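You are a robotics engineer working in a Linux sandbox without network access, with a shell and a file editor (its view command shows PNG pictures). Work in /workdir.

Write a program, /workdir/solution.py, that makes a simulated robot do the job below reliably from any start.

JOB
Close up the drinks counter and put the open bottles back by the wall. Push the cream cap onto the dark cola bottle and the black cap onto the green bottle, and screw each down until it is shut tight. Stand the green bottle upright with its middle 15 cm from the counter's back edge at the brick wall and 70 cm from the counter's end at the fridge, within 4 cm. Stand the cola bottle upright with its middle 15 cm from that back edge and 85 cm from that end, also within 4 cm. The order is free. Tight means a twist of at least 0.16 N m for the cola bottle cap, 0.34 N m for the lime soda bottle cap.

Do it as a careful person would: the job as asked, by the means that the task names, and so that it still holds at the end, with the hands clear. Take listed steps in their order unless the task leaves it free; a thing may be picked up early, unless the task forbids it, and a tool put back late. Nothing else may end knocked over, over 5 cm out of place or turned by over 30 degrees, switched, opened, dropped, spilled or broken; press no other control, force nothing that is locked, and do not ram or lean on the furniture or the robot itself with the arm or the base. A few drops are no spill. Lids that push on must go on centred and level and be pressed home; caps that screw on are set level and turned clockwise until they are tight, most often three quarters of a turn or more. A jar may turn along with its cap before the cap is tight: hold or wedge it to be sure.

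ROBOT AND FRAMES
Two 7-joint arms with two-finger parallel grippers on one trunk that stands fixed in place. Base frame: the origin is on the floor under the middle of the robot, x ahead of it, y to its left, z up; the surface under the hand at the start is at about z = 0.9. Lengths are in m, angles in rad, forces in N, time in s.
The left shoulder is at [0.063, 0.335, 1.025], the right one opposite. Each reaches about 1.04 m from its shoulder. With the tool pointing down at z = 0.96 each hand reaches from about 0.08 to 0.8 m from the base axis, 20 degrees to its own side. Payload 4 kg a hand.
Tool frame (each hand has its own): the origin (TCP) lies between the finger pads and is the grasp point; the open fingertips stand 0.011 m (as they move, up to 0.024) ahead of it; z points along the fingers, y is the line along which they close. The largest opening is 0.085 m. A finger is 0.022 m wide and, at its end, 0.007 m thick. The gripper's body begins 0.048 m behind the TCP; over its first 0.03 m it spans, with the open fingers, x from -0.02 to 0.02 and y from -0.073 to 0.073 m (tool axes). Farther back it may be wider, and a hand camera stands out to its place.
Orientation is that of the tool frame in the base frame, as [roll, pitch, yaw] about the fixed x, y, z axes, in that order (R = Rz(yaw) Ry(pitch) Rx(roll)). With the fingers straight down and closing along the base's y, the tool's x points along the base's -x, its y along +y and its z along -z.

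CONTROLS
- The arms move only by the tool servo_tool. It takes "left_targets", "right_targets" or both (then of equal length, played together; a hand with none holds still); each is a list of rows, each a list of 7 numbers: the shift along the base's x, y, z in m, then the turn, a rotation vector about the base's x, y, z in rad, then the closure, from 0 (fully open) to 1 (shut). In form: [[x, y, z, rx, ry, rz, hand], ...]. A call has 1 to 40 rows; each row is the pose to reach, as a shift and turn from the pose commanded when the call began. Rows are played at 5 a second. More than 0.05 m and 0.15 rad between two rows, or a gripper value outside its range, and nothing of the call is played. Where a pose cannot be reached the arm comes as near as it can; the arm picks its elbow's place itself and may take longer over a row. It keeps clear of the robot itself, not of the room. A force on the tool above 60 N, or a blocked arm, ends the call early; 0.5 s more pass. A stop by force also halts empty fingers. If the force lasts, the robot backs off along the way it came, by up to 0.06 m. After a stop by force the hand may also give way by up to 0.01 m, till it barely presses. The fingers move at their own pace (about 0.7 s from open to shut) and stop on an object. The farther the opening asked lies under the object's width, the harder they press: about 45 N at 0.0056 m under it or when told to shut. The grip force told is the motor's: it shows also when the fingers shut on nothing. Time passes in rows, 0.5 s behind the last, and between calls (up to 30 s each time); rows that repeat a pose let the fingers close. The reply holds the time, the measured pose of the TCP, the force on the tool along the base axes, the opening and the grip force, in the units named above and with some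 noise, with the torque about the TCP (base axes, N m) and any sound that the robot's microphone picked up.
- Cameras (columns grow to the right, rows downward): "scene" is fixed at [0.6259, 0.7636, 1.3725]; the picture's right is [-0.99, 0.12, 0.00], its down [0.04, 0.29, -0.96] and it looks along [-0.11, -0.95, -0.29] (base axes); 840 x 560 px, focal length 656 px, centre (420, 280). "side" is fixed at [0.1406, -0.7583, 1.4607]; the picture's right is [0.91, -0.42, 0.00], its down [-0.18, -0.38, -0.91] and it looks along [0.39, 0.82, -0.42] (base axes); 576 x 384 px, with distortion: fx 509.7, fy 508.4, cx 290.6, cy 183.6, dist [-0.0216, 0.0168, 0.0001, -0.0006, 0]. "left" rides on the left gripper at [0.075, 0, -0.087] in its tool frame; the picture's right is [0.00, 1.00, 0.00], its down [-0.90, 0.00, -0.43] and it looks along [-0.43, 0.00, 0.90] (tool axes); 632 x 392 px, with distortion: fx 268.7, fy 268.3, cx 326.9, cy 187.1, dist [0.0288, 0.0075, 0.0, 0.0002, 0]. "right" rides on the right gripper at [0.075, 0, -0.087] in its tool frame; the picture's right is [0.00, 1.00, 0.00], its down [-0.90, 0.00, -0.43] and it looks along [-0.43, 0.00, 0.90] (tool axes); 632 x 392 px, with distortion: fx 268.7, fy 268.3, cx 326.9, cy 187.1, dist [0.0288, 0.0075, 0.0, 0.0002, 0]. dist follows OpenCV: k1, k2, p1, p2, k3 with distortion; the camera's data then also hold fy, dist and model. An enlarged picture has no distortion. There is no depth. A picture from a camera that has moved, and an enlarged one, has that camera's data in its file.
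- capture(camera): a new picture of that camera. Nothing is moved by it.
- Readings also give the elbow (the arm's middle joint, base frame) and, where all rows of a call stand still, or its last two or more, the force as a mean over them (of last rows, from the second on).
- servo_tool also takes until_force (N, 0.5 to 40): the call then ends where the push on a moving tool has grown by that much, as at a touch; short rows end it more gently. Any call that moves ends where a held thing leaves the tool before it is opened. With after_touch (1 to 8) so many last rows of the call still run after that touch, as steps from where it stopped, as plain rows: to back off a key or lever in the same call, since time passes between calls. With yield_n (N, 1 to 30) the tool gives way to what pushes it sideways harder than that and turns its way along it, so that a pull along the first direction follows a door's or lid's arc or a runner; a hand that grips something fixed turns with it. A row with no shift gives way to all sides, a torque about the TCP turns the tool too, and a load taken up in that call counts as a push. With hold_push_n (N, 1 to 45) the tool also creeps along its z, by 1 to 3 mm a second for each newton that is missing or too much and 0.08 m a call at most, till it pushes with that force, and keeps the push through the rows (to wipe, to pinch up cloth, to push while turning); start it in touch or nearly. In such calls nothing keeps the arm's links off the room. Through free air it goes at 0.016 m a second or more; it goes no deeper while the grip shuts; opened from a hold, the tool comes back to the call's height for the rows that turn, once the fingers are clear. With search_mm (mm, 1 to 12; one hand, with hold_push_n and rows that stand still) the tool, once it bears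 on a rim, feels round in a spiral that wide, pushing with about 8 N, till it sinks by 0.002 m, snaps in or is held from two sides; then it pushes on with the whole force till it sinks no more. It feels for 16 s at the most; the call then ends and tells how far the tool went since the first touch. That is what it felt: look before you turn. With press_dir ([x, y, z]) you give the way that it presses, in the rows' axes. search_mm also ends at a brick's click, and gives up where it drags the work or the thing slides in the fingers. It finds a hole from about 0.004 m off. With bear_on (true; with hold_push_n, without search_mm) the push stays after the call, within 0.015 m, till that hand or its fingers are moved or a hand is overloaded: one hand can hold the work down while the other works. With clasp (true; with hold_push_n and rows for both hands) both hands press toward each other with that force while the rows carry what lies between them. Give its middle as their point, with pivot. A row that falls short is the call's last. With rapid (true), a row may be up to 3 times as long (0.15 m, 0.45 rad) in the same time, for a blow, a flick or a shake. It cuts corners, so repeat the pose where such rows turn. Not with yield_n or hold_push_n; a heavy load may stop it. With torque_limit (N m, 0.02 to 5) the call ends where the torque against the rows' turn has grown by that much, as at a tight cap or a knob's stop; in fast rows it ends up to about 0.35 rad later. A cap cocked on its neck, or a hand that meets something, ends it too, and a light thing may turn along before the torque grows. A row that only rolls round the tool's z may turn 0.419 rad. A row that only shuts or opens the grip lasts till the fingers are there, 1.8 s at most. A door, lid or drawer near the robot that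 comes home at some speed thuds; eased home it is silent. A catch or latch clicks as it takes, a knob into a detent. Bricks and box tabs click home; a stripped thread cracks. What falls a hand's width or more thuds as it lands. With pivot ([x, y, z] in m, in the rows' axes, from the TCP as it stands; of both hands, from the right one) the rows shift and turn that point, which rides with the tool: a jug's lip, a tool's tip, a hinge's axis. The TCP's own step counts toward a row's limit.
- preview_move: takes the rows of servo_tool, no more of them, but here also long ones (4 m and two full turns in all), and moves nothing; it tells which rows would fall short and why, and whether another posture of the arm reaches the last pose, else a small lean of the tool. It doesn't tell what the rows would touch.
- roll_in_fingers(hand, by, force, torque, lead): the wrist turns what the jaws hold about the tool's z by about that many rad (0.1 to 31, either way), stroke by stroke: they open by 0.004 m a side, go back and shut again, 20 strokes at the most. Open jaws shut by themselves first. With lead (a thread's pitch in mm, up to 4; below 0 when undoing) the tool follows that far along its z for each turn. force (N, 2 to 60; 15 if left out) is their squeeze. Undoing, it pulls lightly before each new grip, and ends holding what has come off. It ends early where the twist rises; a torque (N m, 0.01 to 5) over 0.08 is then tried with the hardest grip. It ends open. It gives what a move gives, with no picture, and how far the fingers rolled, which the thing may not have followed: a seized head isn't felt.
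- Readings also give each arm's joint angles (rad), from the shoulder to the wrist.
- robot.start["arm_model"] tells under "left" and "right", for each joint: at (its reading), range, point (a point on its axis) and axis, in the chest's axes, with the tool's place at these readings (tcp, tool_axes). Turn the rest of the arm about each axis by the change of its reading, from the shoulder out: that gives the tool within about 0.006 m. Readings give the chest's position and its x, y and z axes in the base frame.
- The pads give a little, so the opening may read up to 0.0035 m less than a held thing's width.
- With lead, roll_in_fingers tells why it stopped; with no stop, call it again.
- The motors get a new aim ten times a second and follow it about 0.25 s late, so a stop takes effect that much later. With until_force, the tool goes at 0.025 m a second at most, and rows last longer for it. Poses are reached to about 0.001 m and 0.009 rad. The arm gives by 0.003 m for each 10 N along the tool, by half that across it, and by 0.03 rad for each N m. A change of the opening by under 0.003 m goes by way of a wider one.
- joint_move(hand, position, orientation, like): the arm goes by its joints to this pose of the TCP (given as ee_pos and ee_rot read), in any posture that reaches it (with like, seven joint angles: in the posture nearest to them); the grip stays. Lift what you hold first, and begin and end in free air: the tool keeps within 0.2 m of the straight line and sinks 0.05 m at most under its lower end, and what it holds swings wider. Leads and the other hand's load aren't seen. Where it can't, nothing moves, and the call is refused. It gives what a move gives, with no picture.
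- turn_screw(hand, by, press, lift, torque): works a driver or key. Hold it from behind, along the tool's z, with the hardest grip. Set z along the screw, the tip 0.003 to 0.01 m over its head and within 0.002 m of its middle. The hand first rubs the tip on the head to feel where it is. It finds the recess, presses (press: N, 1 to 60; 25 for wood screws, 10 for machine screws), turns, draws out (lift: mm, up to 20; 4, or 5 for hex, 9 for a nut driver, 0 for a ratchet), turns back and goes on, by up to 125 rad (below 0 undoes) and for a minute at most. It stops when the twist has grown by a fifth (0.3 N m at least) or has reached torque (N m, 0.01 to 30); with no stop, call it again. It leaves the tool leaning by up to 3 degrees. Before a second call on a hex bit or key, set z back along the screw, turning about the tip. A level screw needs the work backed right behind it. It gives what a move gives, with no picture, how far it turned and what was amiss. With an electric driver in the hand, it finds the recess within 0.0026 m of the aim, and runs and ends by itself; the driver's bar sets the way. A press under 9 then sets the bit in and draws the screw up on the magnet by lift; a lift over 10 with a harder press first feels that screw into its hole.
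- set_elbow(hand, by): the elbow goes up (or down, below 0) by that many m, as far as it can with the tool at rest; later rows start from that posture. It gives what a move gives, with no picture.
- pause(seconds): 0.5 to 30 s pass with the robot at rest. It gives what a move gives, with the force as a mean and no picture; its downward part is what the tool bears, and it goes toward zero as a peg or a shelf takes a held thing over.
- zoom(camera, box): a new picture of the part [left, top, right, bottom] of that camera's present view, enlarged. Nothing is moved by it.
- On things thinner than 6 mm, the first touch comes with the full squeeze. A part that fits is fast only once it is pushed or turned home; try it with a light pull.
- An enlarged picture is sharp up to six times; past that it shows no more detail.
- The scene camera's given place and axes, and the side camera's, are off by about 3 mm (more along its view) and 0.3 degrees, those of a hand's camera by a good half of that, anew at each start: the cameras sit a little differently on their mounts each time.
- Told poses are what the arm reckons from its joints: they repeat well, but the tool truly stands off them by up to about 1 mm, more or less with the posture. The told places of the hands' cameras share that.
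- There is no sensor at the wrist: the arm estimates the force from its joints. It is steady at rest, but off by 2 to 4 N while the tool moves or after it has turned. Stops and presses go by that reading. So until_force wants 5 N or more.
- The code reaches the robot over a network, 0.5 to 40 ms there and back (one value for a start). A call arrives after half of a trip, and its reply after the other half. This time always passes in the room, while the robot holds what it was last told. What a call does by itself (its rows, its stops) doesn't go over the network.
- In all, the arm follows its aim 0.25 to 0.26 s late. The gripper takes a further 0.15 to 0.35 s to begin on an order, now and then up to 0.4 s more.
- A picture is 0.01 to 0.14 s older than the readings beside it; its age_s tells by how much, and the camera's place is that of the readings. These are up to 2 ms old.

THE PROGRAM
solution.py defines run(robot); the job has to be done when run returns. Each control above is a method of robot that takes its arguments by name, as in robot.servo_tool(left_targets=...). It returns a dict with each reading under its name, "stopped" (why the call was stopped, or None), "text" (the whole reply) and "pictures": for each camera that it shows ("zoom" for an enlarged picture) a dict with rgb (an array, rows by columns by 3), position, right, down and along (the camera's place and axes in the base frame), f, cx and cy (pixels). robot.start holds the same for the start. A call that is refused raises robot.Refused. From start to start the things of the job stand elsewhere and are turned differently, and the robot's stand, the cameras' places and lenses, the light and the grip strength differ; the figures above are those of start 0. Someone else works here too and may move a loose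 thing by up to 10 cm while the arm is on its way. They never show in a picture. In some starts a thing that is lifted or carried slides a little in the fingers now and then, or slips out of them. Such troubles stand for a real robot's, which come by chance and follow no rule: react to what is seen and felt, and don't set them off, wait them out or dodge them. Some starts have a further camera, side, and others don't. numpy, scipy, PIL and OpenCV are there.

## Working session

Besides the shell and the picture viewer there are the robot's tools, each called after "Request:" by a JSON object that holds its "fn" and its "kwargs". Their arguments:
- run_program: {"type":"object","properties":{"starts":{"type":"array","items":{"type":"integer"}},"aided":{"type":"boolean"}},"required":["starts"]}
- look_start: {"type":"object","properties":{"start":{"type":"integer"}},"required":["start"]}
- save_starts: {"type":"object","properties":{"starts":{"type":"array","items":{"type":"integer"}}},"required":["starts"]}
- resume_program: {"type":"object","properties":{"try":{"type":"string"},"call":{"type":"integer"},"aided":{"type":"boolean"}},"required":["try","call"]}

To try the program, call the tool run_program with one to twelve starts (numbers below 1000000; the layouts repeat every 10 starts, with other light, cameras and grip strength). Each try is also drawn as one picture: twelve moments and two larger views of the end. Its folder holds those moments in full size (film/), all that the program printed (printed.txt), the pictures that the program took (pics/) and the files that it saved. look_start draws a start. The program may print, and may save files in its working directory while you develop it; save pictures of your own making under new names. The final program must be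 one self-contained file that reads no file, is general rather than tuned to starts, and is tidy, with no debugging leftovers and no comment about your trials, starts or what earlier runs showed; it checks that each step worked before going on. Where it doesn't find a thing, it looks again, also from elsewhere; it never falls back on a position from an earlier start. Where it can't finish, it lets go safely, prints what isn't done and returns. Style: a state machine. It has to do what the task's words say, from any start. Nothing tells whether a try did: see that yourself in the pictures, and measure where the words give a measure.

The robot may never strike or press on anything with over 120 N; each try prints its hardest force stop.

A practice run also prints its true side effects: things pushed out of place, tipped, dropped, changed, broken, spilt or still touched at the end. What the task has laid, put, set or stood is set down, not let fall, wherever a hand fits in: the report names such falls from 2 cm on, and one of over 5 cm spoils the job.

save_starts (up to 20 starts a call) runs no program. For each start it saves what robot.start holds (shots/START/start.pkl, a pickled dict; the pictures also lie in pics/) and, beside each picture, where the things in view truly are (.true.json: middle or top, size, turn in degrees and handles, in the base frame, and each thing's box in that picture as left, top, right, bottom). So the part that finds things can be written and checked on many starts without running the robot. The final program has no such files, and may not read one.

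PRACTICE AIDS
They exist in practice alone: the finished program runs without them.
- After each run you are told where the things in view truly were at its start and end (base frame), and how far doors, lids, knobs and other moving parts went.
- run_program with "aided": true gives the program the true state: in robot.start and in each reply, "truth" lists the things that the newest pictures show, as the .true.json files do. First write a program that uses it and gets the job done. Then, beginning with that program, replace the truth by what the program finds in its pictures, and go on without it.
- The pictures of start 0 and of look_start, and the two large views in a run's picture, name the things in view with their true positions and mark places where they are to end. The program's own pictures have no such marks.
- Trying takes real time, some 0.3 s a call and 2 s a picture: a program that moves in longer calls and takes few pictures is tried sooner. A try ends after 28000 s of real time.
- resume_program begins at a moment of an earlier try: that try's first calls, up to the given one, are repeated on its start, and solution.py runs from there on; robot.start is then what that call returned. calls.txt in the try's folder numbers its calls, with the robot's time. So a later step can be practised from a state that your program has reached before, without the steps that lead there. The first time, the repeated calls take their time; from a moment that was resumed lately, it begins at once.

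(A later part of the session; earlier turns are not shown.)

Request:
{"fn": "run_program", "kwargs": {"starts": [20,22,24,25,27,29], "aided": true}}

```text
start 20: the program ran to its end; ended at 1757 s after 785 calls; force stops 0; side effects: none; picture: runs/040_start20/film.png
truly, at the start (base frame, m): cola bottle middle [0.54, 0.111, 0.987], turned 59.0 degrees; lime soda bottle middle [0.599, -0.095, 0.998], turned 37.0 degrees; counter top [0.61, 0.138, 0.9], turned -90.0 degrees; cola bottle cap middle [0.41, 0.09, 0.907], turned -90.0 degrees; lime soda bottle cap middle [0.41, -0.27, 0.907], turned -90.0 degrees; stirrer tub lid middle [0.579, -0.31, 0.904], turned -90.0 degrees
truly, at the end (base frame, m): cola bottle middle [0.892, 0.028, 0.987], turned 2.0 degrees; lime soda bottle middle [0.477, -0.087, 0.998], turned -1.0 degrees; counter top [0.61, 0.138, 0.9], turned -90.0 degrees; coffee jar lid middle [0.8, 0.335, 1.053], turned -90.0 degrees; coffee jar middle [0.8, 0.335, 0.981], turned -90.0 degrees; mug middle [0.65, 0.35, 0.947], turned -110.0 degrees; cola bottle cap middle [0.892, 0.028, 1.071], turned -125.0 degrees; paper cup middle [0.55, 0.48, 0.956], turned -90.0 degrees; kettle lid middle [0.821, 0.595, 1.115], turned to -0.0 degrees (shut 0.0, open 82.0); kettle switch middle [0.723, 0.543, 0.938], turned to 0.0 degrees (shut 0.0, open 14.0); kettle middle [0.82, 0.567, 1.014], turned -90.0 degrees; kettle base plug middle [1.038, 0.45, 1.1], turned -90.0 degrees; straw dispenser lid middle [0.503, -0.538, 0.914], turned -117.0 degrees
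truly, parts that move: kettle lid turns from 0 (shut) to 82 (open) degrees: -0 at the start, -0 to -0 on the way, -0 at the end; kettle switch turns from 0 (shut) to 14 (open) degrees: 0 at the start, 0 to 0 on the way, 0 at the end
fetch_cap: the black cap is not in the fingers
tip_cap: the right hand was stopped: stopped in row 24 (right hand): the held thing left the tool; the commanded pose is now the measured one
tip_cap: there is no room to tip the black cap
tip_cap: there is no room to tip the black cap
tip_cap: the right hand was stopped: stopped in row 17 (right hand): the held thing left the tool; the commanded pose is now the measured one
take_bottle: the cola bottle is no longer where it was
fetch_cap: the cream cap is not in the fingers
tip_cap: the black cap does not come to lie on its open end
Not done: the black cap is not tight on the green bottle.
Not done: the green bottle was not seen standing at its place by the wall.

start 22: the program ran to its end; ended at 776 s after 366 calls; force stops 0; side effects: none; picture: runs/040_start22/film.png
truly, at the start (base frame, m): cola bottle middle [0.285, -0.159, 0.987], turned 67.0 degrees; lime soda bottle middle [0.402, -0.277, 0.998], turned 120.0 degrees; counter top [0.61, 0.087, 0.9], turned -90.0 degrees; lime soda bottle cap middle [0.328, -0.26, 0.907], turned -90.0 degrees; cola bottle cap middle [0.328, 0.1, 0.907], turned -90.0 degrees; stirrer tub lid middle [0.579, -0.361, 0.904], turned -90.0 degrees; straw dispenser lid middle [0.503, -0.588, 0.914], turned -117.0 degrees
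truly, at the end (base frame, m): cola bottle middle [0.899, -0.015, 0.987], turned 96.0 degrees; lime soda bottle middle [0.901, -0.166, 0.998], turned -163.0 degrees; counter top [0.61, 0.087, 0.9], turned -90.0 degrees; coffee jar lid middle [0.8, 0.285, 1.053], turned -90.0 degrees; mug middle [0.65, 0.3, 0.947], turned -110.0 degrees; coffee jar middle [0.8, 0.285, 0.981], turned -90.0 degrees; stirrer tub lid middle [0.579, -0.361, 0.904], turned -90.0 degrees; paper cup middle [0.55, 0.43, 0.956], turned -90.0 degrees; cola bottle cap middle [0.899, -0.015, 1.071], turned -60.0 degrees; coffee stirrer middle [0.718, -0.433, 0.958], turned 105.0 degrees; coffee stirrer middle [0.728, -0.422, 0.958], turned 84.0 degrees; coffee stirrer middle [0.715, -0.442, 0.958], turned 126.0 degrees; coffee stirrer middle [0.741, -0.412, 0.959], turned 52.0 degrees; coffee stirrer middle [0.74, -0.415, 0.959], turned 58.0 degrees; coffee stirrer middle [0.71, -0.455, 0.96], turned 160.0 degrees; coffee stirrer middle [0.725, -0.432, 0.956], turned 110.0 degrees
truly, parts that move: kettle lid turns from 0 (shut) to 82 (open) degrees: -0 at the start, -0 to -0 on the way, -0 at the end; kettle switch turns from 0 (shut) to 14 (open) degrees: 0 at the start, 0 to 0 on the way, 0 at the end
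fetch_cap: the black cap is not in the fingers
take_bottle: the cola bottle is no longer where it was
fetch_cap: the cream cap is not in the fingers

start 24: the program ran to its end; ended at 825 s after 385 calls; force stops 0; side effects: none; picture: runs/040_start24/film.png
truly, at the start (base frame, m): cola bottle middle [0.366, 0.096, 0.987], turned -27.0 degrees; lime soda bottle middle [0.667, 0.078, 0.998], turned -17.0 degrees; counter top [0.61, 0.087, 0.9], turned -90.0 degrees; lime soda bottle cap middle [0.41, -0.16, 0.907], turned -90.0 degrees; cola bottle cap middle [0.41, 0.2, 0.907], turned -90.0 degrees; paper cup middle [0.55, 0.43, 0.956], turned -90.0 degrees; mug middle [0.65, 0.3, 0.947], turned -110.0 degrees; stirrer tub lid middle [0.579, -0.361, 0.904], turned -90.0 degrees
truly, at the end (base frame, m): cola bottle middle [0.896, -0.02, 0.987], turned -95.0 degrees; lime soda bottle middle [0.893, -0.17, 0.998], turned -33.0 degrees; counter top [0.61, 0.087, 0.9], turned -90.0 degrees; lime soda bottle cap middle [0.893, -0.17, 1.092], turned 60.0 degrees; paper cup middle [0.55, 0.43, 0.956], turned -90.0 degrees; mug middle [0.65, 0.3, 0.947], turned -110.0 degrees; stirrer tub lid middle [0.579, -0.361, 0.904], turned -90.0 degrees; cola bottle cap middle [0.896, -0.02, 1.071], turned -36.0 degrees; coffee jar lid middle [0.8, 0.285, 1.053], turned -90.0 degrees; coffee stirrer middle [0.741, -0.412, 0.959], turned 52.0 degrees; coffee stirrer middle [0.74, -0.415, 0.959], turned 58.0 degrees; coffee stirrer middle [0.728, -0.422, 0.958], turned 84.0 degrees; water bottle cap middle [0.939, -0.274, 1.104], turned -85.0 degrees; coffee stirrer middle [0.718, -0.433, 0.958], turned 105.0 degrees; coffee stirrer middle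 [0.746, -0.417, 0.957], turned 58.0 degrees; coffee stirrer middle [0.736, -0.423, 0.956], turned 93.0 degrees
truly, parts that move: kettle switch turns from 0 (shut) to 14 (open) degrees: 0 at the start, 0 to 0 on the way, 0 at the end; outlet test button slides from 0 (shut) to 2 (open) mm: 0 at the start, 0 to 0 on the way, 0 at the end; outlet reset button slides from 0 (shut) to 2 (open) mm: 0 at the start, 0 to 0 on the way, 0 at the end; kettle lid turns from 0 (shut) to 82 (open) degrees: -0 at the start, -0 to -0 on the way, -0 at the end; second wide unit drawer slides from 0 (shut) to 685 (open) mm: 0 at the start, 0 to 0 on the way, 0 at the end
take_bottle: the cola bottle is no longer where it was
fetch_cap: the cream cap is not in the fingers
fetch_cap: the black cap is not in the fingers

start 25: the program ran to its end; ended at 1734 s after 834 calls; force stops 0; side effects: cola bottle/cap is still touched; picture: runs/040_start25/film.png
truly, at the start (base frame, m): cola bottle middle [0.545, -0.027, 0.987], turned -152.0 degrees; lime soda bottle middle [0.397, -0.304, 0.998], turned 64.0 degrees; counter top [0.61, 0.137, 0.9], turned -90.0 degrees; cola bottle cap middle [0.329, 0.15, 0.907], turned -90.0 degrees; lime soda bottle cap middle [0.329, -0.21, 0.907], turned -90.0 degrees
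truly, at the end (base frame, m): cola bottle middle [0.473, 0.058, 0.987], turned 172.0 degrees; lime soda bottle middle [0.891, -0.122, 0.998], turned 106.0 degrees; counter top [0.61, 0.137, 0.9], turned -90.0 degrees; water bottle cap middle [0.858, -0.324, 1.104], turned -85.0 degrees; lime soda bottle cap middle [0.891, -0.122, 1.092], turned 82.0 degrees; coffee stirrer middle [0.741, -0.362, 0.959], turned 52.0 degrees; coffee stirrer middle [0.74, -0.365, 0.959], turned 58.0 degrees; coffee stirrer middle [0.728, -0.372, 0.958], turned 84.0 degrees; coffee stirrer middle [0.718, -0.383, 0.958], turned 105.0 degrees; coffee stirrer middle [0.746, -0.367, 0.957], turned 58.0 degrees; coffee stirrer middle [0.736, -0.373, 0.956], turned 93.0 degrees; coffee stirrer middle [0.742, -0.37, 0.956], turned 45.0 degrees; coffee stirrer middle [0.725, -0.382, 0.956], turned 110.0 degrees; coffee stirrer middle [0.715, -0.392, 0.958], turned 126.0 degrees; coffee stirrer middle [0.757, -0.365, 0.958], turned 28.0 degrees; coffee stirrer middle [0.722, -0.389, 0.957], turned 133.0 degrees
truly, parts that move: kettle lid turns from 0 (shut) to 82 (open) degrees: -0 at the start, -0 to -0 on the way, -0 at the end; kettle switch turns from 0 (shut) to 14 (open) degrees: 0 at the start, 0 to 0 on the way, 0 at the end; top wide unit drawer slides from 0 (shut) to 685 (open) mm: 0 at the start, 0 to 0 on the way, 0 at the end; second wide unit drawer slides from 0 (shut) to 685 (open) mm: 0 at the start, 0 to 0 on the way, 0 at the end
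take_bottle: the cola bottle is no longer where it was
fetch_cap: the black cap is not in the fingers
fetch_cap: the cream cap is not in the fingers
plan: no safe way to a bottle was found
fetch_cap: there is no room for the hand at the cream cap
plan: no safe way to a bottle was found
fetch_cap: there is no room for the hand at the cream cap
plan: no safe way to a bottle was found
fetch_cap: there is no room for the hand at the cream cap
plan: no safe way to a bottle was found
fetch_cap: there is no room for the hand at the cream cap
plan: no safe way to a bottle was found
fetch_cap: there is no room for the hand at the cream cap
Not done: the cream cap is not tight on the cola bottle.
Not done: the cola bottle was not seen standing at its place by the wall.

start 27: the program ran to its end; ended at 1222 s after 574 calls; force stops 0; side effects: none; picture: runs/040_start27/film.png
truly, at the start (base frame, m): cola bottle middle [0.394, -0.026, 0.987], turned -146.0 degrees; lime soda bottle middle [0.425, -0.207, 0.998], turned -78.0 degrees; counter top [0.61, 0.137, 0.9], turned -90.0 degrees; lime soda bottle cap middle [0.362, -0.21, 0.907], turned -90.0 degrees; cola bottle cap middle [0.362, 0.15, 0.907], turned -90.0 degrees; stirrer tub lid middle [0.579, -0.311, 0.904], turned -90.0 degrees
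truly, at the end (base frame, m): cola bottle middle [0.909, 0.022, 0.987], turned -114.0 degrees; lime soda bottle middle [0.909, -0.126, 0.998], turned -29.0 degrees; counter top [0.61, 0.137, 0.9], turned -90.0 degrees; coffee jar lid middle [0.8, 0.335, 1.053], turned -90.0 degrees; mug middle [0.65, 0.35, 0.947], turned -110.0 degrees; stirrer tub lid middle [0.579, -0.311, 0.904], turned -90.0 degrees; coffee jar middle [0.8, 0.335, 0.981], turned -90.0 degrees; cola bottle cap middle [0.909, 0.022, 1.071], turned -79.0 degrees; coffee stirrer middle [0.718, -0.383, 0.958], turned 105.0 degrees; paper cup middle [0.55, 0.48, 0.956], turned -90.0 degrees; coffee stirrer middle [0.715, -0.392, 0.958], turned 126.0 degrees; coffee stirrer middle [0.71, -0.405, 0.96], turned 160.0 degrees; coffee stirrer middle [0.728, -0.372, 0.958], turned 84.0 degrees; coffee stirrer middle [0.714, -0.403, 0.959], turned 136.0 degrees; coffee stirrer middle [0.725, -0.382, 0.956], turned 110.0 degrees; coffee stirrer middle [0.722, -0.389, 0.957], turned 133.0 degrees
truly, parts that move: kettle lid turns from 0 (shut) to 82 (open) degrees: -0 at the start, -0 to -0 on the way, -0 at the end; kettle switch turns from 0 (shut) to 14 (open) degrees: 0 at the start, 0 to 0 on the way, 0 at the end; top wide unit drawer slides from 0 (shut) to 685 (open) mm: 0 at the start, 0 to 0 on the way, 0 at the end; second wide unit drawer slides from 0 (shut) to 685 (open) mm: 0 at the start, 0 to 0 on the way, 0 at the end
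fetch_cap: the black cap is not in the fingers
take_bottle: the cola bottle is no longer where it was
fetch_cap: the cream cap is not in the fingers
tip_cap: the left hand was stopped: stopped in row 25 (left hand): the held thing left the tool; the commanded pose is now the measured one
tip_cap: the left hand was stopped: stopped in row 27 (left hand): the held thing left the tool; the commanded pose is now the measured one

start 29: the program ran to its end; ended at 946 s after 440 calls; force stops 0; side effects: none; picture: runs/040_start29/film.png
truly, at the start (base frame, m): cola bottle middle [0.518, 0.062, 0.987], turned -165.0 degrees; lime soda bottle middle [0.635, 0.037, 0.998], turned 14.0 degrees; counter top [0.61, 0.187, 0.9], turned -90.0 degrees; cola bottle cap middle [0.41, 0.165, 0.907], turned -90.0 degrees; lime soda bottle cap middle [0.41, -0.195, 0.907], turned -90.0 degrees; stirrer tub lid middle [0.579, -0.261, 0.904], turned -90.0 degrees
truly, at the end (base frame, m): cola bottle middle [0.899, 0.077, 0.987], turned -131.0 degrees; lime soda bottle middle [0.901, -0.073, 0.998], turned 32.0 degrees; counter top [0.61, 0.187, 0.9], turned -90.0 degrees; stirrer tub lid middle [0.579, -0.261, 0.904], turned -90.0 degrees; coffee jar lid middle [0.8, 0.385, 1.053], turned -90.0 degrees; cola bottle cap middle [0.899, 0.077, 1.071], turned -18.0 degrees; mug middle [0.65, 0.4, 0.947], turned -110.0 degrees; coffee stirrer middle [0.71, -0.355, 0.96], turned 160.0 degrees; coffee stirrer middle [0.718, -0.333, 0.958], turned 105.0 degrees; coffee stirrer middle [0.715, -0.342, 0.958], turned 126.0 degrees; coffee stirrer middle [0.714, -0.353, 0.959], turned 136.0 degrees; coffee stirrer middle [0.728, -0.322, 0.958], turned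 84.0 degrees; coffee stirrer middle [0.722, -0.339, 0.957], turned 133.0 degrees; coffee stirrer middle [0.717, -0.353, 0.959], turned 142.0 degrees; coffee stirrer middle [0.725, -0.332, 0.956], turned 110.0 degrees; coffee stirrer middle [0.72, -0.349, 0.957], turned 144.0 degrees
truly, parts that move: kettle lid turns from 0 (shut) to 82 (open) degrees: -0 at the start, -0 to -0 on the way, -0 at the end; front dispenser knob turns from 0 (shut) to 165 (open) degrees: 0 at the start, 0 to 0 on the way, 0 at the end
take_bottle: the cola bottle is no longer where it was
fetch_cap: the black cap is not in the fingers
fetch_cap: the cream cap is not in the fingers
```

```bash
cd /workdir; ls; wc -l src/*.py; cat build.sh; ls runs | tail -20
```

```text
__pycache__
build.sh
dev
pics
runs
shots
solution.py
src
src_013
start0
tmp
  146 src/a_head.py
  298 src/b_view.py
  166 src/c_counter.py
  194 src/d_arms.py
  175 src/e_plan.py
  509 src/f_job.py
 1488 total
#!/bin/bash
# build.sh dev [hitches] | final
cd /workdir
if [ "$1" = final ]; then cat src/[a-y]_*.py | grep -v '^ *note(' > solution.py
else (cat src/[a-y]_*.py; echo "DEV_HITCHES=${2:-99}"; cat dev/wrap.py $3) > solution.py; fi
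python3 -m py_compile solution.py && wc -l solution.py
031_start29
032_start26
033_start21
034_start26
035_start24
036_start29
037_start29
038_start25
039_start20
039_start21
039_start23
039_start24
039_start26
039_start28
040_start20
040_start22
040_start24
040_start25
040_start27
040_start29
```

```bash
cd /workdir; cat src/a_head.py src/b_view.py
```

```text
"""Cap the two open bottles and stand them by the brick wall.

For each bottle one hand holds the body from the side while the other fetches the cap, sets it
on the neck and screws it down; the holding hand then carries the bottle to its place. Things,
clutter and the counter's edges are found in the hand cameras' pictures. `Job` is the state
machine: each state checks its own result and names the next state.

A hand's pose is written (x, y, z, heading, pitch): the fingers close along a level line, point
along `heading` and dip by `pitch` (DOWN is straight down), with the camera on the upper side.
"""
from dataclasses import dataclass, field, replace

import cv2
import numpy as np
from scipy import ndimage, sparse
from scipy.sparse.csgraph import dijkstra
from scipy.spatial.transform import Rotation

HANDS = ("left", "right")
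OTHER = {"left": "right", "right": "left"}
SIDE = {"left": 1.0, "right": -1.0}
DOWN = np.pi / 2
UP = np.array([0.0, 0.0, 1.0])

COUNTER_Z = 0.9
FROM_WALL = 0.15
CAP_RADIUS, CAP_HEIGHT = 0.016, 0.015
CAP_SEAT = 0.009                          # how far a loose cap sinks over the neck
RING_RADIUS, RING_DEPTH = 0.014, 0.014    # the band that the cap has left on the neck, under the rim


@dataclass(eq=False)
class Bottle:
    name: str
    cap_name: str
    cap_cue: str            # the colour cue of its cap and of the ring on its neck
    radius: float
    height: float
    from_end: float
    tight_twist: float
    least_score: float      # of its pattern, for it to count as seen
    xy: np.ndarray = None
    cap_xy: np.ndarray = None
    goal: np.ndarray = None
    cap_top: np.ndarray = field(default_factory=UP.copy)    # the way that the loose cap's top faces
    cap_handled: bool = False
    cap_on: bool = False
    tight: bool = False
    setbacks: dict = field(default_factory=lambda: dict.fromkeys(HANDS, 0.0))

    @property
    def in_place(self):
        return self.xy is not None and self.goal is not None and norm(self.xy - self.goal) < 0.022

    @property
    def edge_cue(self):
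        """The cue in which the edges of its cap and ring stand out."""
        return "dark" if self.cap_cue == "black" else "yellow"

    @property
    def cap_on_side(self):
        return abs(self.cap_top[2]) < 0.5

    @property
    def cap_overturned(self):
        return self.cap_top[2] < -0.5

    @property
    def top(self):
        """Its height with the cap set on."""
        return self.height - CAP_SEAT + CAP_HEIGHT


def job_bottles():
    return [Bottle("green bottle", "black cap", "black", 0.0265, 0.196, 0.70, 0.34, 0.22),
            Bottle("cola bottle", "cream cap", "cream", 0.029, 0.175, 0.85, 0.16, 0.17)]


# ---------------------------------------------------------------- geometry

def norm(v):
    return np.linalg.norm(v, axis=-1)


def wrap(angle):
    return (angle + np.pi) % (2 * np.pi) - np.pi


def ramp(value, zero, one):
    return np.clip((value - zero) / (one - zero), 0.0, 1.0)


def along(heading):
    return np.stack([np.cos(heading), np.sin(heading)], axis=-1)


def bearing(v):
    return np.arctan2(v[..., 1], v[..., 0])


def above(xy, height):
    """Points at a height over the counter."""
    xy = np.asarray(xy, float)
    return np.concatenate([xy, np.full(xy.shape[:-1] + (1,), COUNTER_Z + height)], axis=-1)


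def mesh(*axes):
    return np.stack(np.meshgrid(*axes, indexing="ij"), axis=-1)


def square(centre, half, step):
    offsets = np.arange(-half, half + step / 2, step)
    return mesh(centre[0] + offsets, centre[1] + offsets).reshape(-1, 2)


def pose_at(xy, height, heading, pitch):
    """Hand poses with the TCP at a height over the counter."""
    x, y = np.moveaxis(np.asarray(xy, float), -1, 0)
    return np.stack(np.broadcast_arrays(x, y, COUNTER_Z + height, heading, pitch), axis=-1)


def tool_axes(pose):
    """The tool's x, y and z as the columns of a matrix."""
    level = along(pose[..., 3]) @ np.eye(2, 3)
    cos, sin = np.cos(pose[..., 4:]), np.sin(pose[..., 4:])
    x, z = level * sin + UP * cos, level * cos - UP * sin
    return np.stack([x, np.cross(z, x), z], axis=-1)


def beads(a, b, radius, count):
    """A rod as a row of balls (x, y, z, radius)."""
    centres = np.linspace(a, b, count, axis=-2)
    return np.concatenate([centres, np.full(centres.shape[:-1] + (1,), radius)], axis=-1)


def gap_between(balls, others):
    """How far each set of balls stays from one other set."""
    apart = norm(balls[..., None, :3] - others[:, :3]) - balls[..., None, 3] - others[:, 3]
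    return apart.min(axis=(-1, -2))


def bottle_balls(bottle, margin=0.0):
    return np.vstack([beads(above(bottle.xy, 0.015), above(bottle.xy, 0.12), bottle.radius + margin, 7),
                      beads(above(bottle.xy, 0.12), above(bottle.xy, bottle.height - 0.008), 0.019 + margin, 6)])


# ---------------------------------------------------------------- pictures

class View:
    """A picture with its camera, turned into colour cues relative to the counter's own colour."""

    def __init__(self, picture, robot_balls=(), finger_gap=None):
        self.position = np.asarray(picture["position"], float)
        self.axes = np.array([picture["right"], picture["down"], picture["along"]], float)
        self.focal = np.array([picture["f"], picture.get("fy", picture["f"])], float)
        self.centre = np.array([picture["cx"], picture["cy"]], float)
        self.dist = np.asarray(picture.get("dist", np.zeros(5)), float)
        rgb = np.asarray(picture["rgb"], np.float32)
        self.shape = rgb.shape[:2]
        self.past_fingers = ~self._own_fingers(finger_gap)
        self.open = self.past_fingers & ~self.covered_by(robot_balls)
        self.cues = self._cues(rgb / self._counter_colour(rgb))

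    def project(self, points):
        local = (np.asarray(points) - self.position) @ self.axes.T
        depth = np.maximum(local[..., 2], 1e-3)
        x, y = (np.clip(local[..., k] / depth, -3, 3) for k in (0, 1))
        k1, k2, p1, p2, k3 = self.dist
        r2 = x * x + y * y
        gain = 1 + r2 * (k1 + r2 * (k2 + r2 * k3))
        bent = np.stack([x * gain + 2 * p1 * x * y + p2 * (r2 + 2 * x * x),
                         y * gain + 2 * p2 * x * y + p1 * (r2 + 2 * y * y)], axis=-1)
        return np.where(local[..., 2:] > 0.01, self.centre + self.focal * bent, -1e3)

    @staticmethod
    def sample(image, pixels, beyond=0.0):
        """The image's values at these pixels; `beyond` outside it."""
        return ndimage.map_coordinates(image.astype(np.float32), [pixels[..., 1], pixels[..., 0]], order=1, cval=beyond)

    def covered_by(self, balls):
        rows, cols = self.shape
        pixels = mesh(np.arange(0.5, rows, 2), np.arange(0.5, cols, 2))[..., ::-1]
        flat = (pixels - self.centre) / self.focal
        flat = cv2.undistortPoints(flat.reshape(-1, 1, 2), np.eye(3), self.dist).reshape(flat.shape)
        rays = np.dstack([flat, np.ones(flat.shape[:2])]) @ self.axes
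        rays /= norm(rays)[..., None]
        covered = np.zeros(rays.shape[:2], bool)
        for ball in balls:
            to_ball = ball[:3] - self.position
            covered |= rays @ to_ball > np.sqrt(max(to_ball @ to_ball - ball[3] ** 2, 0.0))
        return covered.repeat(2, 0).repeat(2, 1)[:rows, :cols]

    def _own_fingers(self, gap):
        """Where a hand camera sees its own gripper (outline in focal lengths from the centre)."""
        mask = np.zeros(self.shape, np.uint8)
        if gap is not None:
            inner, tip = 4.1 * gap - 0.045, 0.045 + 11 * gap ** 2
            outline = np.array([(inner, tip), (inner + 0.19, tip), (inner + 0.37, tip + 0.25),
                                (inner + 0.56, tip + 0.25), (1.3, 0.55), (1.3, 0.9), (0, 0.9),
                                (0, 0.64), (inner, 0.64)])
            for mirror in (1, -1):
                cv2.fillPoly(mask, [np.int32(self.centre + self.focal * outline * (mirror, 1))], 1)
        return mask > 0

    def _counter_colour(self, rgb):
        spots = self.project(above(mesh(np.arange(0.26, 0.98, 0.01), np.arange(-0.42, 0.5, 0.01)), 0.0))
        spots = np.int32(spots[self.sample(self.open, spots) > 0.99])
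        smooth = cv2.blur(rgb, (5, 5))
        colours = smooth[spots[:, 1], spots[:, 0]] if len(spots) > 100 else smooth[self.open]
        grey = colours[np.ptp(colours, axis=1) < 0.22 * colours.max(axis=1)]
        grey = grey if len(grey) > 30 else colours
        return np.median(grey[grey.sum(1) >= np.percentile(grey.sum(1), 30)], axis=0) + 1e-3

    @staticmethod
    def _cues(rgb):
        r, g, b = cv2.split(cv2.GaussianBlur(rgb, (0, 0), 0.7))
        light = (r + g + b) / 3
        level = light + 0.04
        green = ramp((g - np.maximum(r, b)) / level, 0.08, 0.25) * ramp((r - b) / level, 0.0, 0.15)
        warmth = (r - b) / level
        cream = (ramp(warmth, 0.03, 0.22) * ramp(warmth, 0.75, 0.55) * ramp(light, 0.15, 0.3)
                 * ramp(np.abs((r - g) / level - 0.06), 0.2, 0.12))
        teal = ramp((np.minimum(g, b) - r) / level, 0.1, 0.3) * ramp((b - g) / level, 0.25, 0.1)
        tint = np.maximum(np.abs(r - g), np.abs(b - g))
        plain = ramp(tint, 0.2, 0.1)
        widen = np.ones((5, 5), np.uint8)
        return {"light": light, "dark": -g, "warmth": warmth, "yellow": 4 * (r - b), "tint": tint,
                "green": green, "cream": cream,
                "black": ramp(light, 0.55, 0.25) * plain, "dim": ramp(light, 0.85, 0.5) * plain,
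                "by cream": cv2.dilate(cream, widen), "by teal": cv2.dilate(teal, widen, iterations=2)}


@dataclass
class Pattern:
    """How a round thing looks, as tests (cue, wanted, floor, points). The points are (across, away, up)
    from its foot as a camera sees it; a test that fails wholly multiplies the score by `floor`."""
    tests: list
    cover: tuple = ()       # discs (height, radius) that hide the wanted colours under them
    body: tuple = ()        # discs through which the surroundings can't be seen


def loop(radius, height, start=0.0, stop=2 * np.pi, count=12):
    angles = start + (np.arange(count) + 0.5) * (stop - start) / count
    return np.column_stack([radius * along(angles), np.full(count, height)])


def near_side(radius, heights, spread=0.9, count=4):
    return np.vstack([loop(radius, h, -DOWN - spread, -DOWN + spread, count) for h in heights])


def flanks(offset, heights):
    return np.array([(side * offset, 0.0, h) for h in heights for side in (-1, 1)])


def bottle_pattern(bottle):
    r = bottle.radius
    if bottle.cap_cue == "black":
        tests = [("green", True, 0.0, flanks(0.75 * r, np.linspace(0.02, 0.11, 6))),
                 ("green", True, 0.3, flanks(0.009, [0.13, 0.145, 0.16])),
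                 ("green", True, 0.5, near_side(0.65 * r, [0.005])),
                 ("green", False, 0.2, flanks(1.35 * r, np.linspace(0.01, 0.11, 5))),
                 ("green", False, 0.5, near_side(1.25 * r, [0.0])),
                 ("green", False, 0.5, loop(0.022, bottle.height + 0.004, 0.8, 2.3, 3))]
    else:
        tests = [("black", True, 0.0, near_side(0.8 * r, [0.118, 0.128], 1.9, 6)),
                 ("dim", True, 0.3, near_side(0.8 * r, [0.01, 0.03, 0.05], 1.5)),
                 ("dim", True, 0.6, near_side(0.7 * r, [0.004])),
                 ("by teal", True, 0.4, near_side(r, [0.078, 0.096], 1.3, 5)),
                 ("by cream", True, 0.5, loop(0.014, bottle.height - 0.013, count=8)),
                 ("black", False, 0.0, flanks(1.35 * r, np.linspace(0.04, 0.125, 5))),
                 ("black", False, 0.6, near_side(1.4 * r, [0.0]))]
    body = ((0.06, r), (0.115, r))
    if not bottle.cap_on:
        return Pattern(tests, (), body)
    tests.append((bottle.cap_cue, True, 0.4, loop(0.013, bottle.top - 0.003)))
    return Pattern(tests, ((bottle.top - 0.008, CAP_RADIUS),), body)


def cap_pattern(bottle):
    inside = np.vstack([loop(0.011, CAP_HEIGHT, 0, np.pi, 5), loop(0.011, 0.003, np.pi, 2 * np.pi, 5),
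                        loop(0.004, CAP_HEIGHT - 0.004, count=3)])
    quarters = [loop(0.025, CAP_HEIGHT * (k < 2), k * DOWN, (k + 1) * DOWN, 4) for k in range(4)]
    return Pattern([(bottle.cap_cue, True, 0.0, inside)] + [(bottle.cap_cue, False, 0.25, q) for q in quarters])


def facing(view, places, points):
    """Pattern points in the base frame for each place, turned towards the view's camera."""
    away = along(bearing(places - view.position[:2]))[:, None]
    across = away[..., ::-1] * (1, -1)
    flat = places[:, None] + points[:, :1] * across + points[:, 1:2] * away
    return above(flat, 0.0) + points[:, 2:] * UP


def crosses(view, places, points, height, radius):
    """Whether the lines of sight through these points cross a disc at that height over each place."""
    rays = view.position - points
    crossing = points + rays * (COUNTER_Z + height - points[..., 2:]) / (rays[..., 2:] + 1e-9)
    return norm(crossing[..., :2] - places[:, None]) < radius + 0.001


def pattern_scores(views, masks, pattern, places):
    score = np.ones(len(places))
    for cue, wanted, floor, offsets in pattern.tests:
        met, seen = np.zeros(len(places)), np.zeros(len(places))
        for view, mask in zip(views, masks):
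            points = facing(view, places, offsets)
            pixels = view.project(points)
            shown = view.sample(mask, pixels)
            for height, radius in pattern.cover if wanted else pattern.body:
                if not wanted or offsets[:, 2].max() < height - 0.012:
                    shown *= ~crosses(view, places, points, height, radius)
            value = view.sample(view.cues[cue], pixels)
            met += (shown * (value if wanted else 1 - value)).mean(1)
            seen += shown.mean(1)
        unseen = 0.0 if wanted and floor == 0 else 0.6
        score *= floor + (1 - floor) * (met + 0.1 * unseen) / (seen + 0.1)
    return score


def search(views, pattern, centre, half, hidden_by=()):
    """The place within `half` of `centre` where the views agree best with the pattern, and its score."""
    masks = [view.open & ~view.covered_by(hidden_by) for view in views]
    places = square(centre, half, 0.006)
    first = pattern_scores(views, masks, replace(pattern, tests=pattern.tests[:1]), places)
    places = places[first >= min(0.2, first.max())]
    best = places[pattern_scores(views, masks, pattern, places).argmax()]
    places = square(best, 0.012, 0.0015)
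    scores = pattern_scores(views, masks, pattern, places)
    weights = np.maximum(scores - 0.9 * scores.max(), 0) + 1e-12
    return weights @ places / weights.sum(), scores.max()


def wears_cap(views, bottle):
    top = np.vstack([loop(radius, bottle.top - 0.002) for radius in (0.004, 0.009, 0.013)])
    return search(views, Pattern([(bottle.cap_cue, True, 0.0, top)]), bottle.xy, 0.0)[1] > 0.6


def edge_contrast(view, cue, places, inside, outside, unseen=0.0):
    """For each place, how much stronger the cue is on the points `inside` than on those `outside`."""
    on, off = (view.sample(view.cues[cue], view.project(facing(view, places, points)), np.nan)
               for points in (inside, outside))
    return np.nan_to_num(np.arcsinh((on - off) / 0.1), nan=unseen).mean(axis=1)


def fit_edge(view, bottle, inside, outside, guess, half):
    """The place within `half` of the guess where these edges fit best, and their contrast there."""
    for half, step in ((half, 0.0007), (0.0007, 0.0001)):
        places = square(guess, half, step)
        contrast = edge_contrast(view, bottle.edge_cue, places, inside, outside)
        guess = places[contrast.argmax()]
    return guess, contrast.max()


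def fit_outline(view, bottle, inside, outside, guess, half):
    """As fit_edge, allowing for a camera that shows things a little larger or smaller than it tells."""
    guess, _ = fit_edge(view, bottle, inside, outside, guess, half)
    middle = inside[:, 2].mean() * UP
    fits = [fit_edge(view, bottle, middle + (inside - middle) * size, middle + (outside - middle) * size, guess, 0.0028)
            for size in np.arange(0.92, 1.07, 0.01)]
    return max(fits, key=lambda fit: fit[1])


def cap_outline(foot, spread=DOWN):
    """Points just inside and just outside the outline of a cap whose lower edge is at the height
    `foot`: the arcs, `spread` to either side, that face the camera and that face away from it."""
    return [np.vstack([loop(radius, foot + CAP_HEIGHT, DOWN - spread, DOWN + spread, 30),
                       loop(radius, foot, -DOWN - spread, -DOWN + spread, 30)])
            for radius in (CAP_RADIUS - 0.0007, CAP_RADIUS + 0.0007)]


def fit_cap(view, bottle, guess):
    """Fits the cap that lies on the counter."""
    return fit_outline(view, bottle, *cap_outline(0.0), guess, 0.007)[0]


def fit_fallen_cap(view, bottle, guess):
    """Where a fallen cap lies, flat or on its side, and the way that its top faces."""
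    sight = above(guess, 0.01) - view.position
    to_base = Rotation.from_rotvec((bearing(sight) - DOWN) * UP)
    cos, sin = along(np.linspace(0, 2 * np.pi, 60, endpoint=False)).T[..., None]
    fits = []
    for axis in (UP, *loop(1.0, 0.0, np.pi, 2 * np.pi, 24)):
        side = np.cross(axis, to_base.inv().apply(sight))
        spokes = (cos * side + sin * np.cross(side, axis)) / norm(side)
        middle = UP * (CAP_HEIGHT / 2 if axis is UP else CAP_RADIUS)
        outline = [middle + (CAP_RADIUS + margin) * spokes + (CAP_HEIGHT / 2 + margin) * np.clip(3 * sin, -1, 1) * axis
                   for margin in (-0.0008, 0.0008)]
        xy, contrast = fit_edge(view, bottle, *outline, guess, 0.014)
        rings = [facing(view, xy[None], middle + CAP_HEIGHT / 2 * axis + radius * spokes) for radius in (0.0105, 0.0138)]
        inner, rim = (np.median(view.sample(view.cues["light"], view.project(ring))) for ring in rings)
        fits.append((contrast, xy, to_base.apply(-axis if inner < 0.7 * rim else axis)))
    return max(fits, key=lambda fit: fit[0])[1:]


def fit_neck(view, bottle, half=0.016):
    """Fits the ring on the bottle's neck, or the cap where that is on."""
    if bottle.cap_on:
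        return fit_outline(view, bottle, *cap_outline(bottle.height - CAP_SEAT - 0.002), bottle.xy, half)
    inside, inner, outer = (loop(RING_RADIUS + offset, bottle.height - RING_DEPTH, count=48)
                            for offset in (0.0, -0.0035, 0.0035))
    return fit_outline(view, bottle, np.vstack([inside, inside]), np.vstack([inner, outer]), bottle.xy, half)


def fit_held_cap(view, bottle, pose, foot):
    """Where a held cap seems to be: its shift along the tool's x and y, and how much higher than `foot`."""
    rises = np.arange(-0.016, 0.0161, 0.001)
    fits = [fit_edge(view, bottle, *cap_outline(foot + rise, 1.2), pose[:2], 0.012) for rise in rises]
    best = int(np.argmax([contrast for _, contrast in fits]))
    return np.append((fits[best][0] - pose[:2]) @ tool_axes(pose)[:2, :2], rises[best])


def held_bottle_edges(bottle, margin):
    """For each cue, points just outside the edges that a held bottle shows to the hand's camera,
    or just inside them with a margin under 0."""
    def outline(heights, radii, count):
        return np.vstack([near_side(np.interp(h, heights, radii) + margin, [h], 2.6, 2)
                          for h in np.linspace(heights[0], heights[-1], count)])

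    if bottle.cap_cue == "black":
        return {"green": outline((0.01, 0.107, 0.125, 0.17), (0.026, 0.026, 0.0195, 0.0145), 27)}
    stripes = [h + side * 0.0027 * (margin < 0) for h in (0.073, 0.108) for side in (-1, 1)]
    ring = bottle.height - RING_DEPTH - 0.001
    return {"dark": np.vstack([outline((0.112, 0.122, 0.128), (0.0275, 0.027, 0.0252), 9),
                               near_side(0.028, stripes, 1.1, 6)]),
            "yellow": np.vstack([outline((ring + 0.001, ring + 0.003), (CAP_RADIUS, CAP_RADIUS), 4),
                                 near_side(CAP_RADIUS, [ring - margin], 1.2, 8)])}


def fit_lean(view, bottle, pose):
    """By how much a bottle that rests on the counter leans away from the hand that holds it at this pose;
    0 unless a lean fits clearly better than none."""
    inside, outside = (held_bottle_edges(bottle, margin) for margin in (-0.001, 0.001))
    shifts = mesh(np.arange(-0.014, 0.0161, 0.001), np.arange(-0.005, 0.0051, 0.001)).reshape(-1, 2)
    places, fits = pose[:2] + shifts @ along(pose[3] + np.array([0.0, DOWN])), []
    for lean, rise in mesh(np.arange(-0.7, 0.71, 0.05), np.linspace(-0.003, 0.003, 5)).reshape(-1, 2):
        turn, height = Rotation.from_rotvec((-lean, 0, 0)), rise + 0.8 * bottle.radius * abs(np.sin(lean))
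        foot = (0.0, (COUNTER_Z + height - pose[2]) * np.tan(lean), height)
        contrast = sum(edge_contrast(view, cue, places, turn.apply(inside[cue]) + foot,
                                     turn.apply(outside[cue]) + foot, unseen=1.15) for cue in inside)
        fits.append((contrast.max(), lean))
    (contrast, lean), (upright, _) = max(fits), max(fit for fit in fits if abs(fit[1]) < 0.12)
    note("lean", lean, contrast, upright)
    return lean if contrast > upright + 0.2 else 0.0
```

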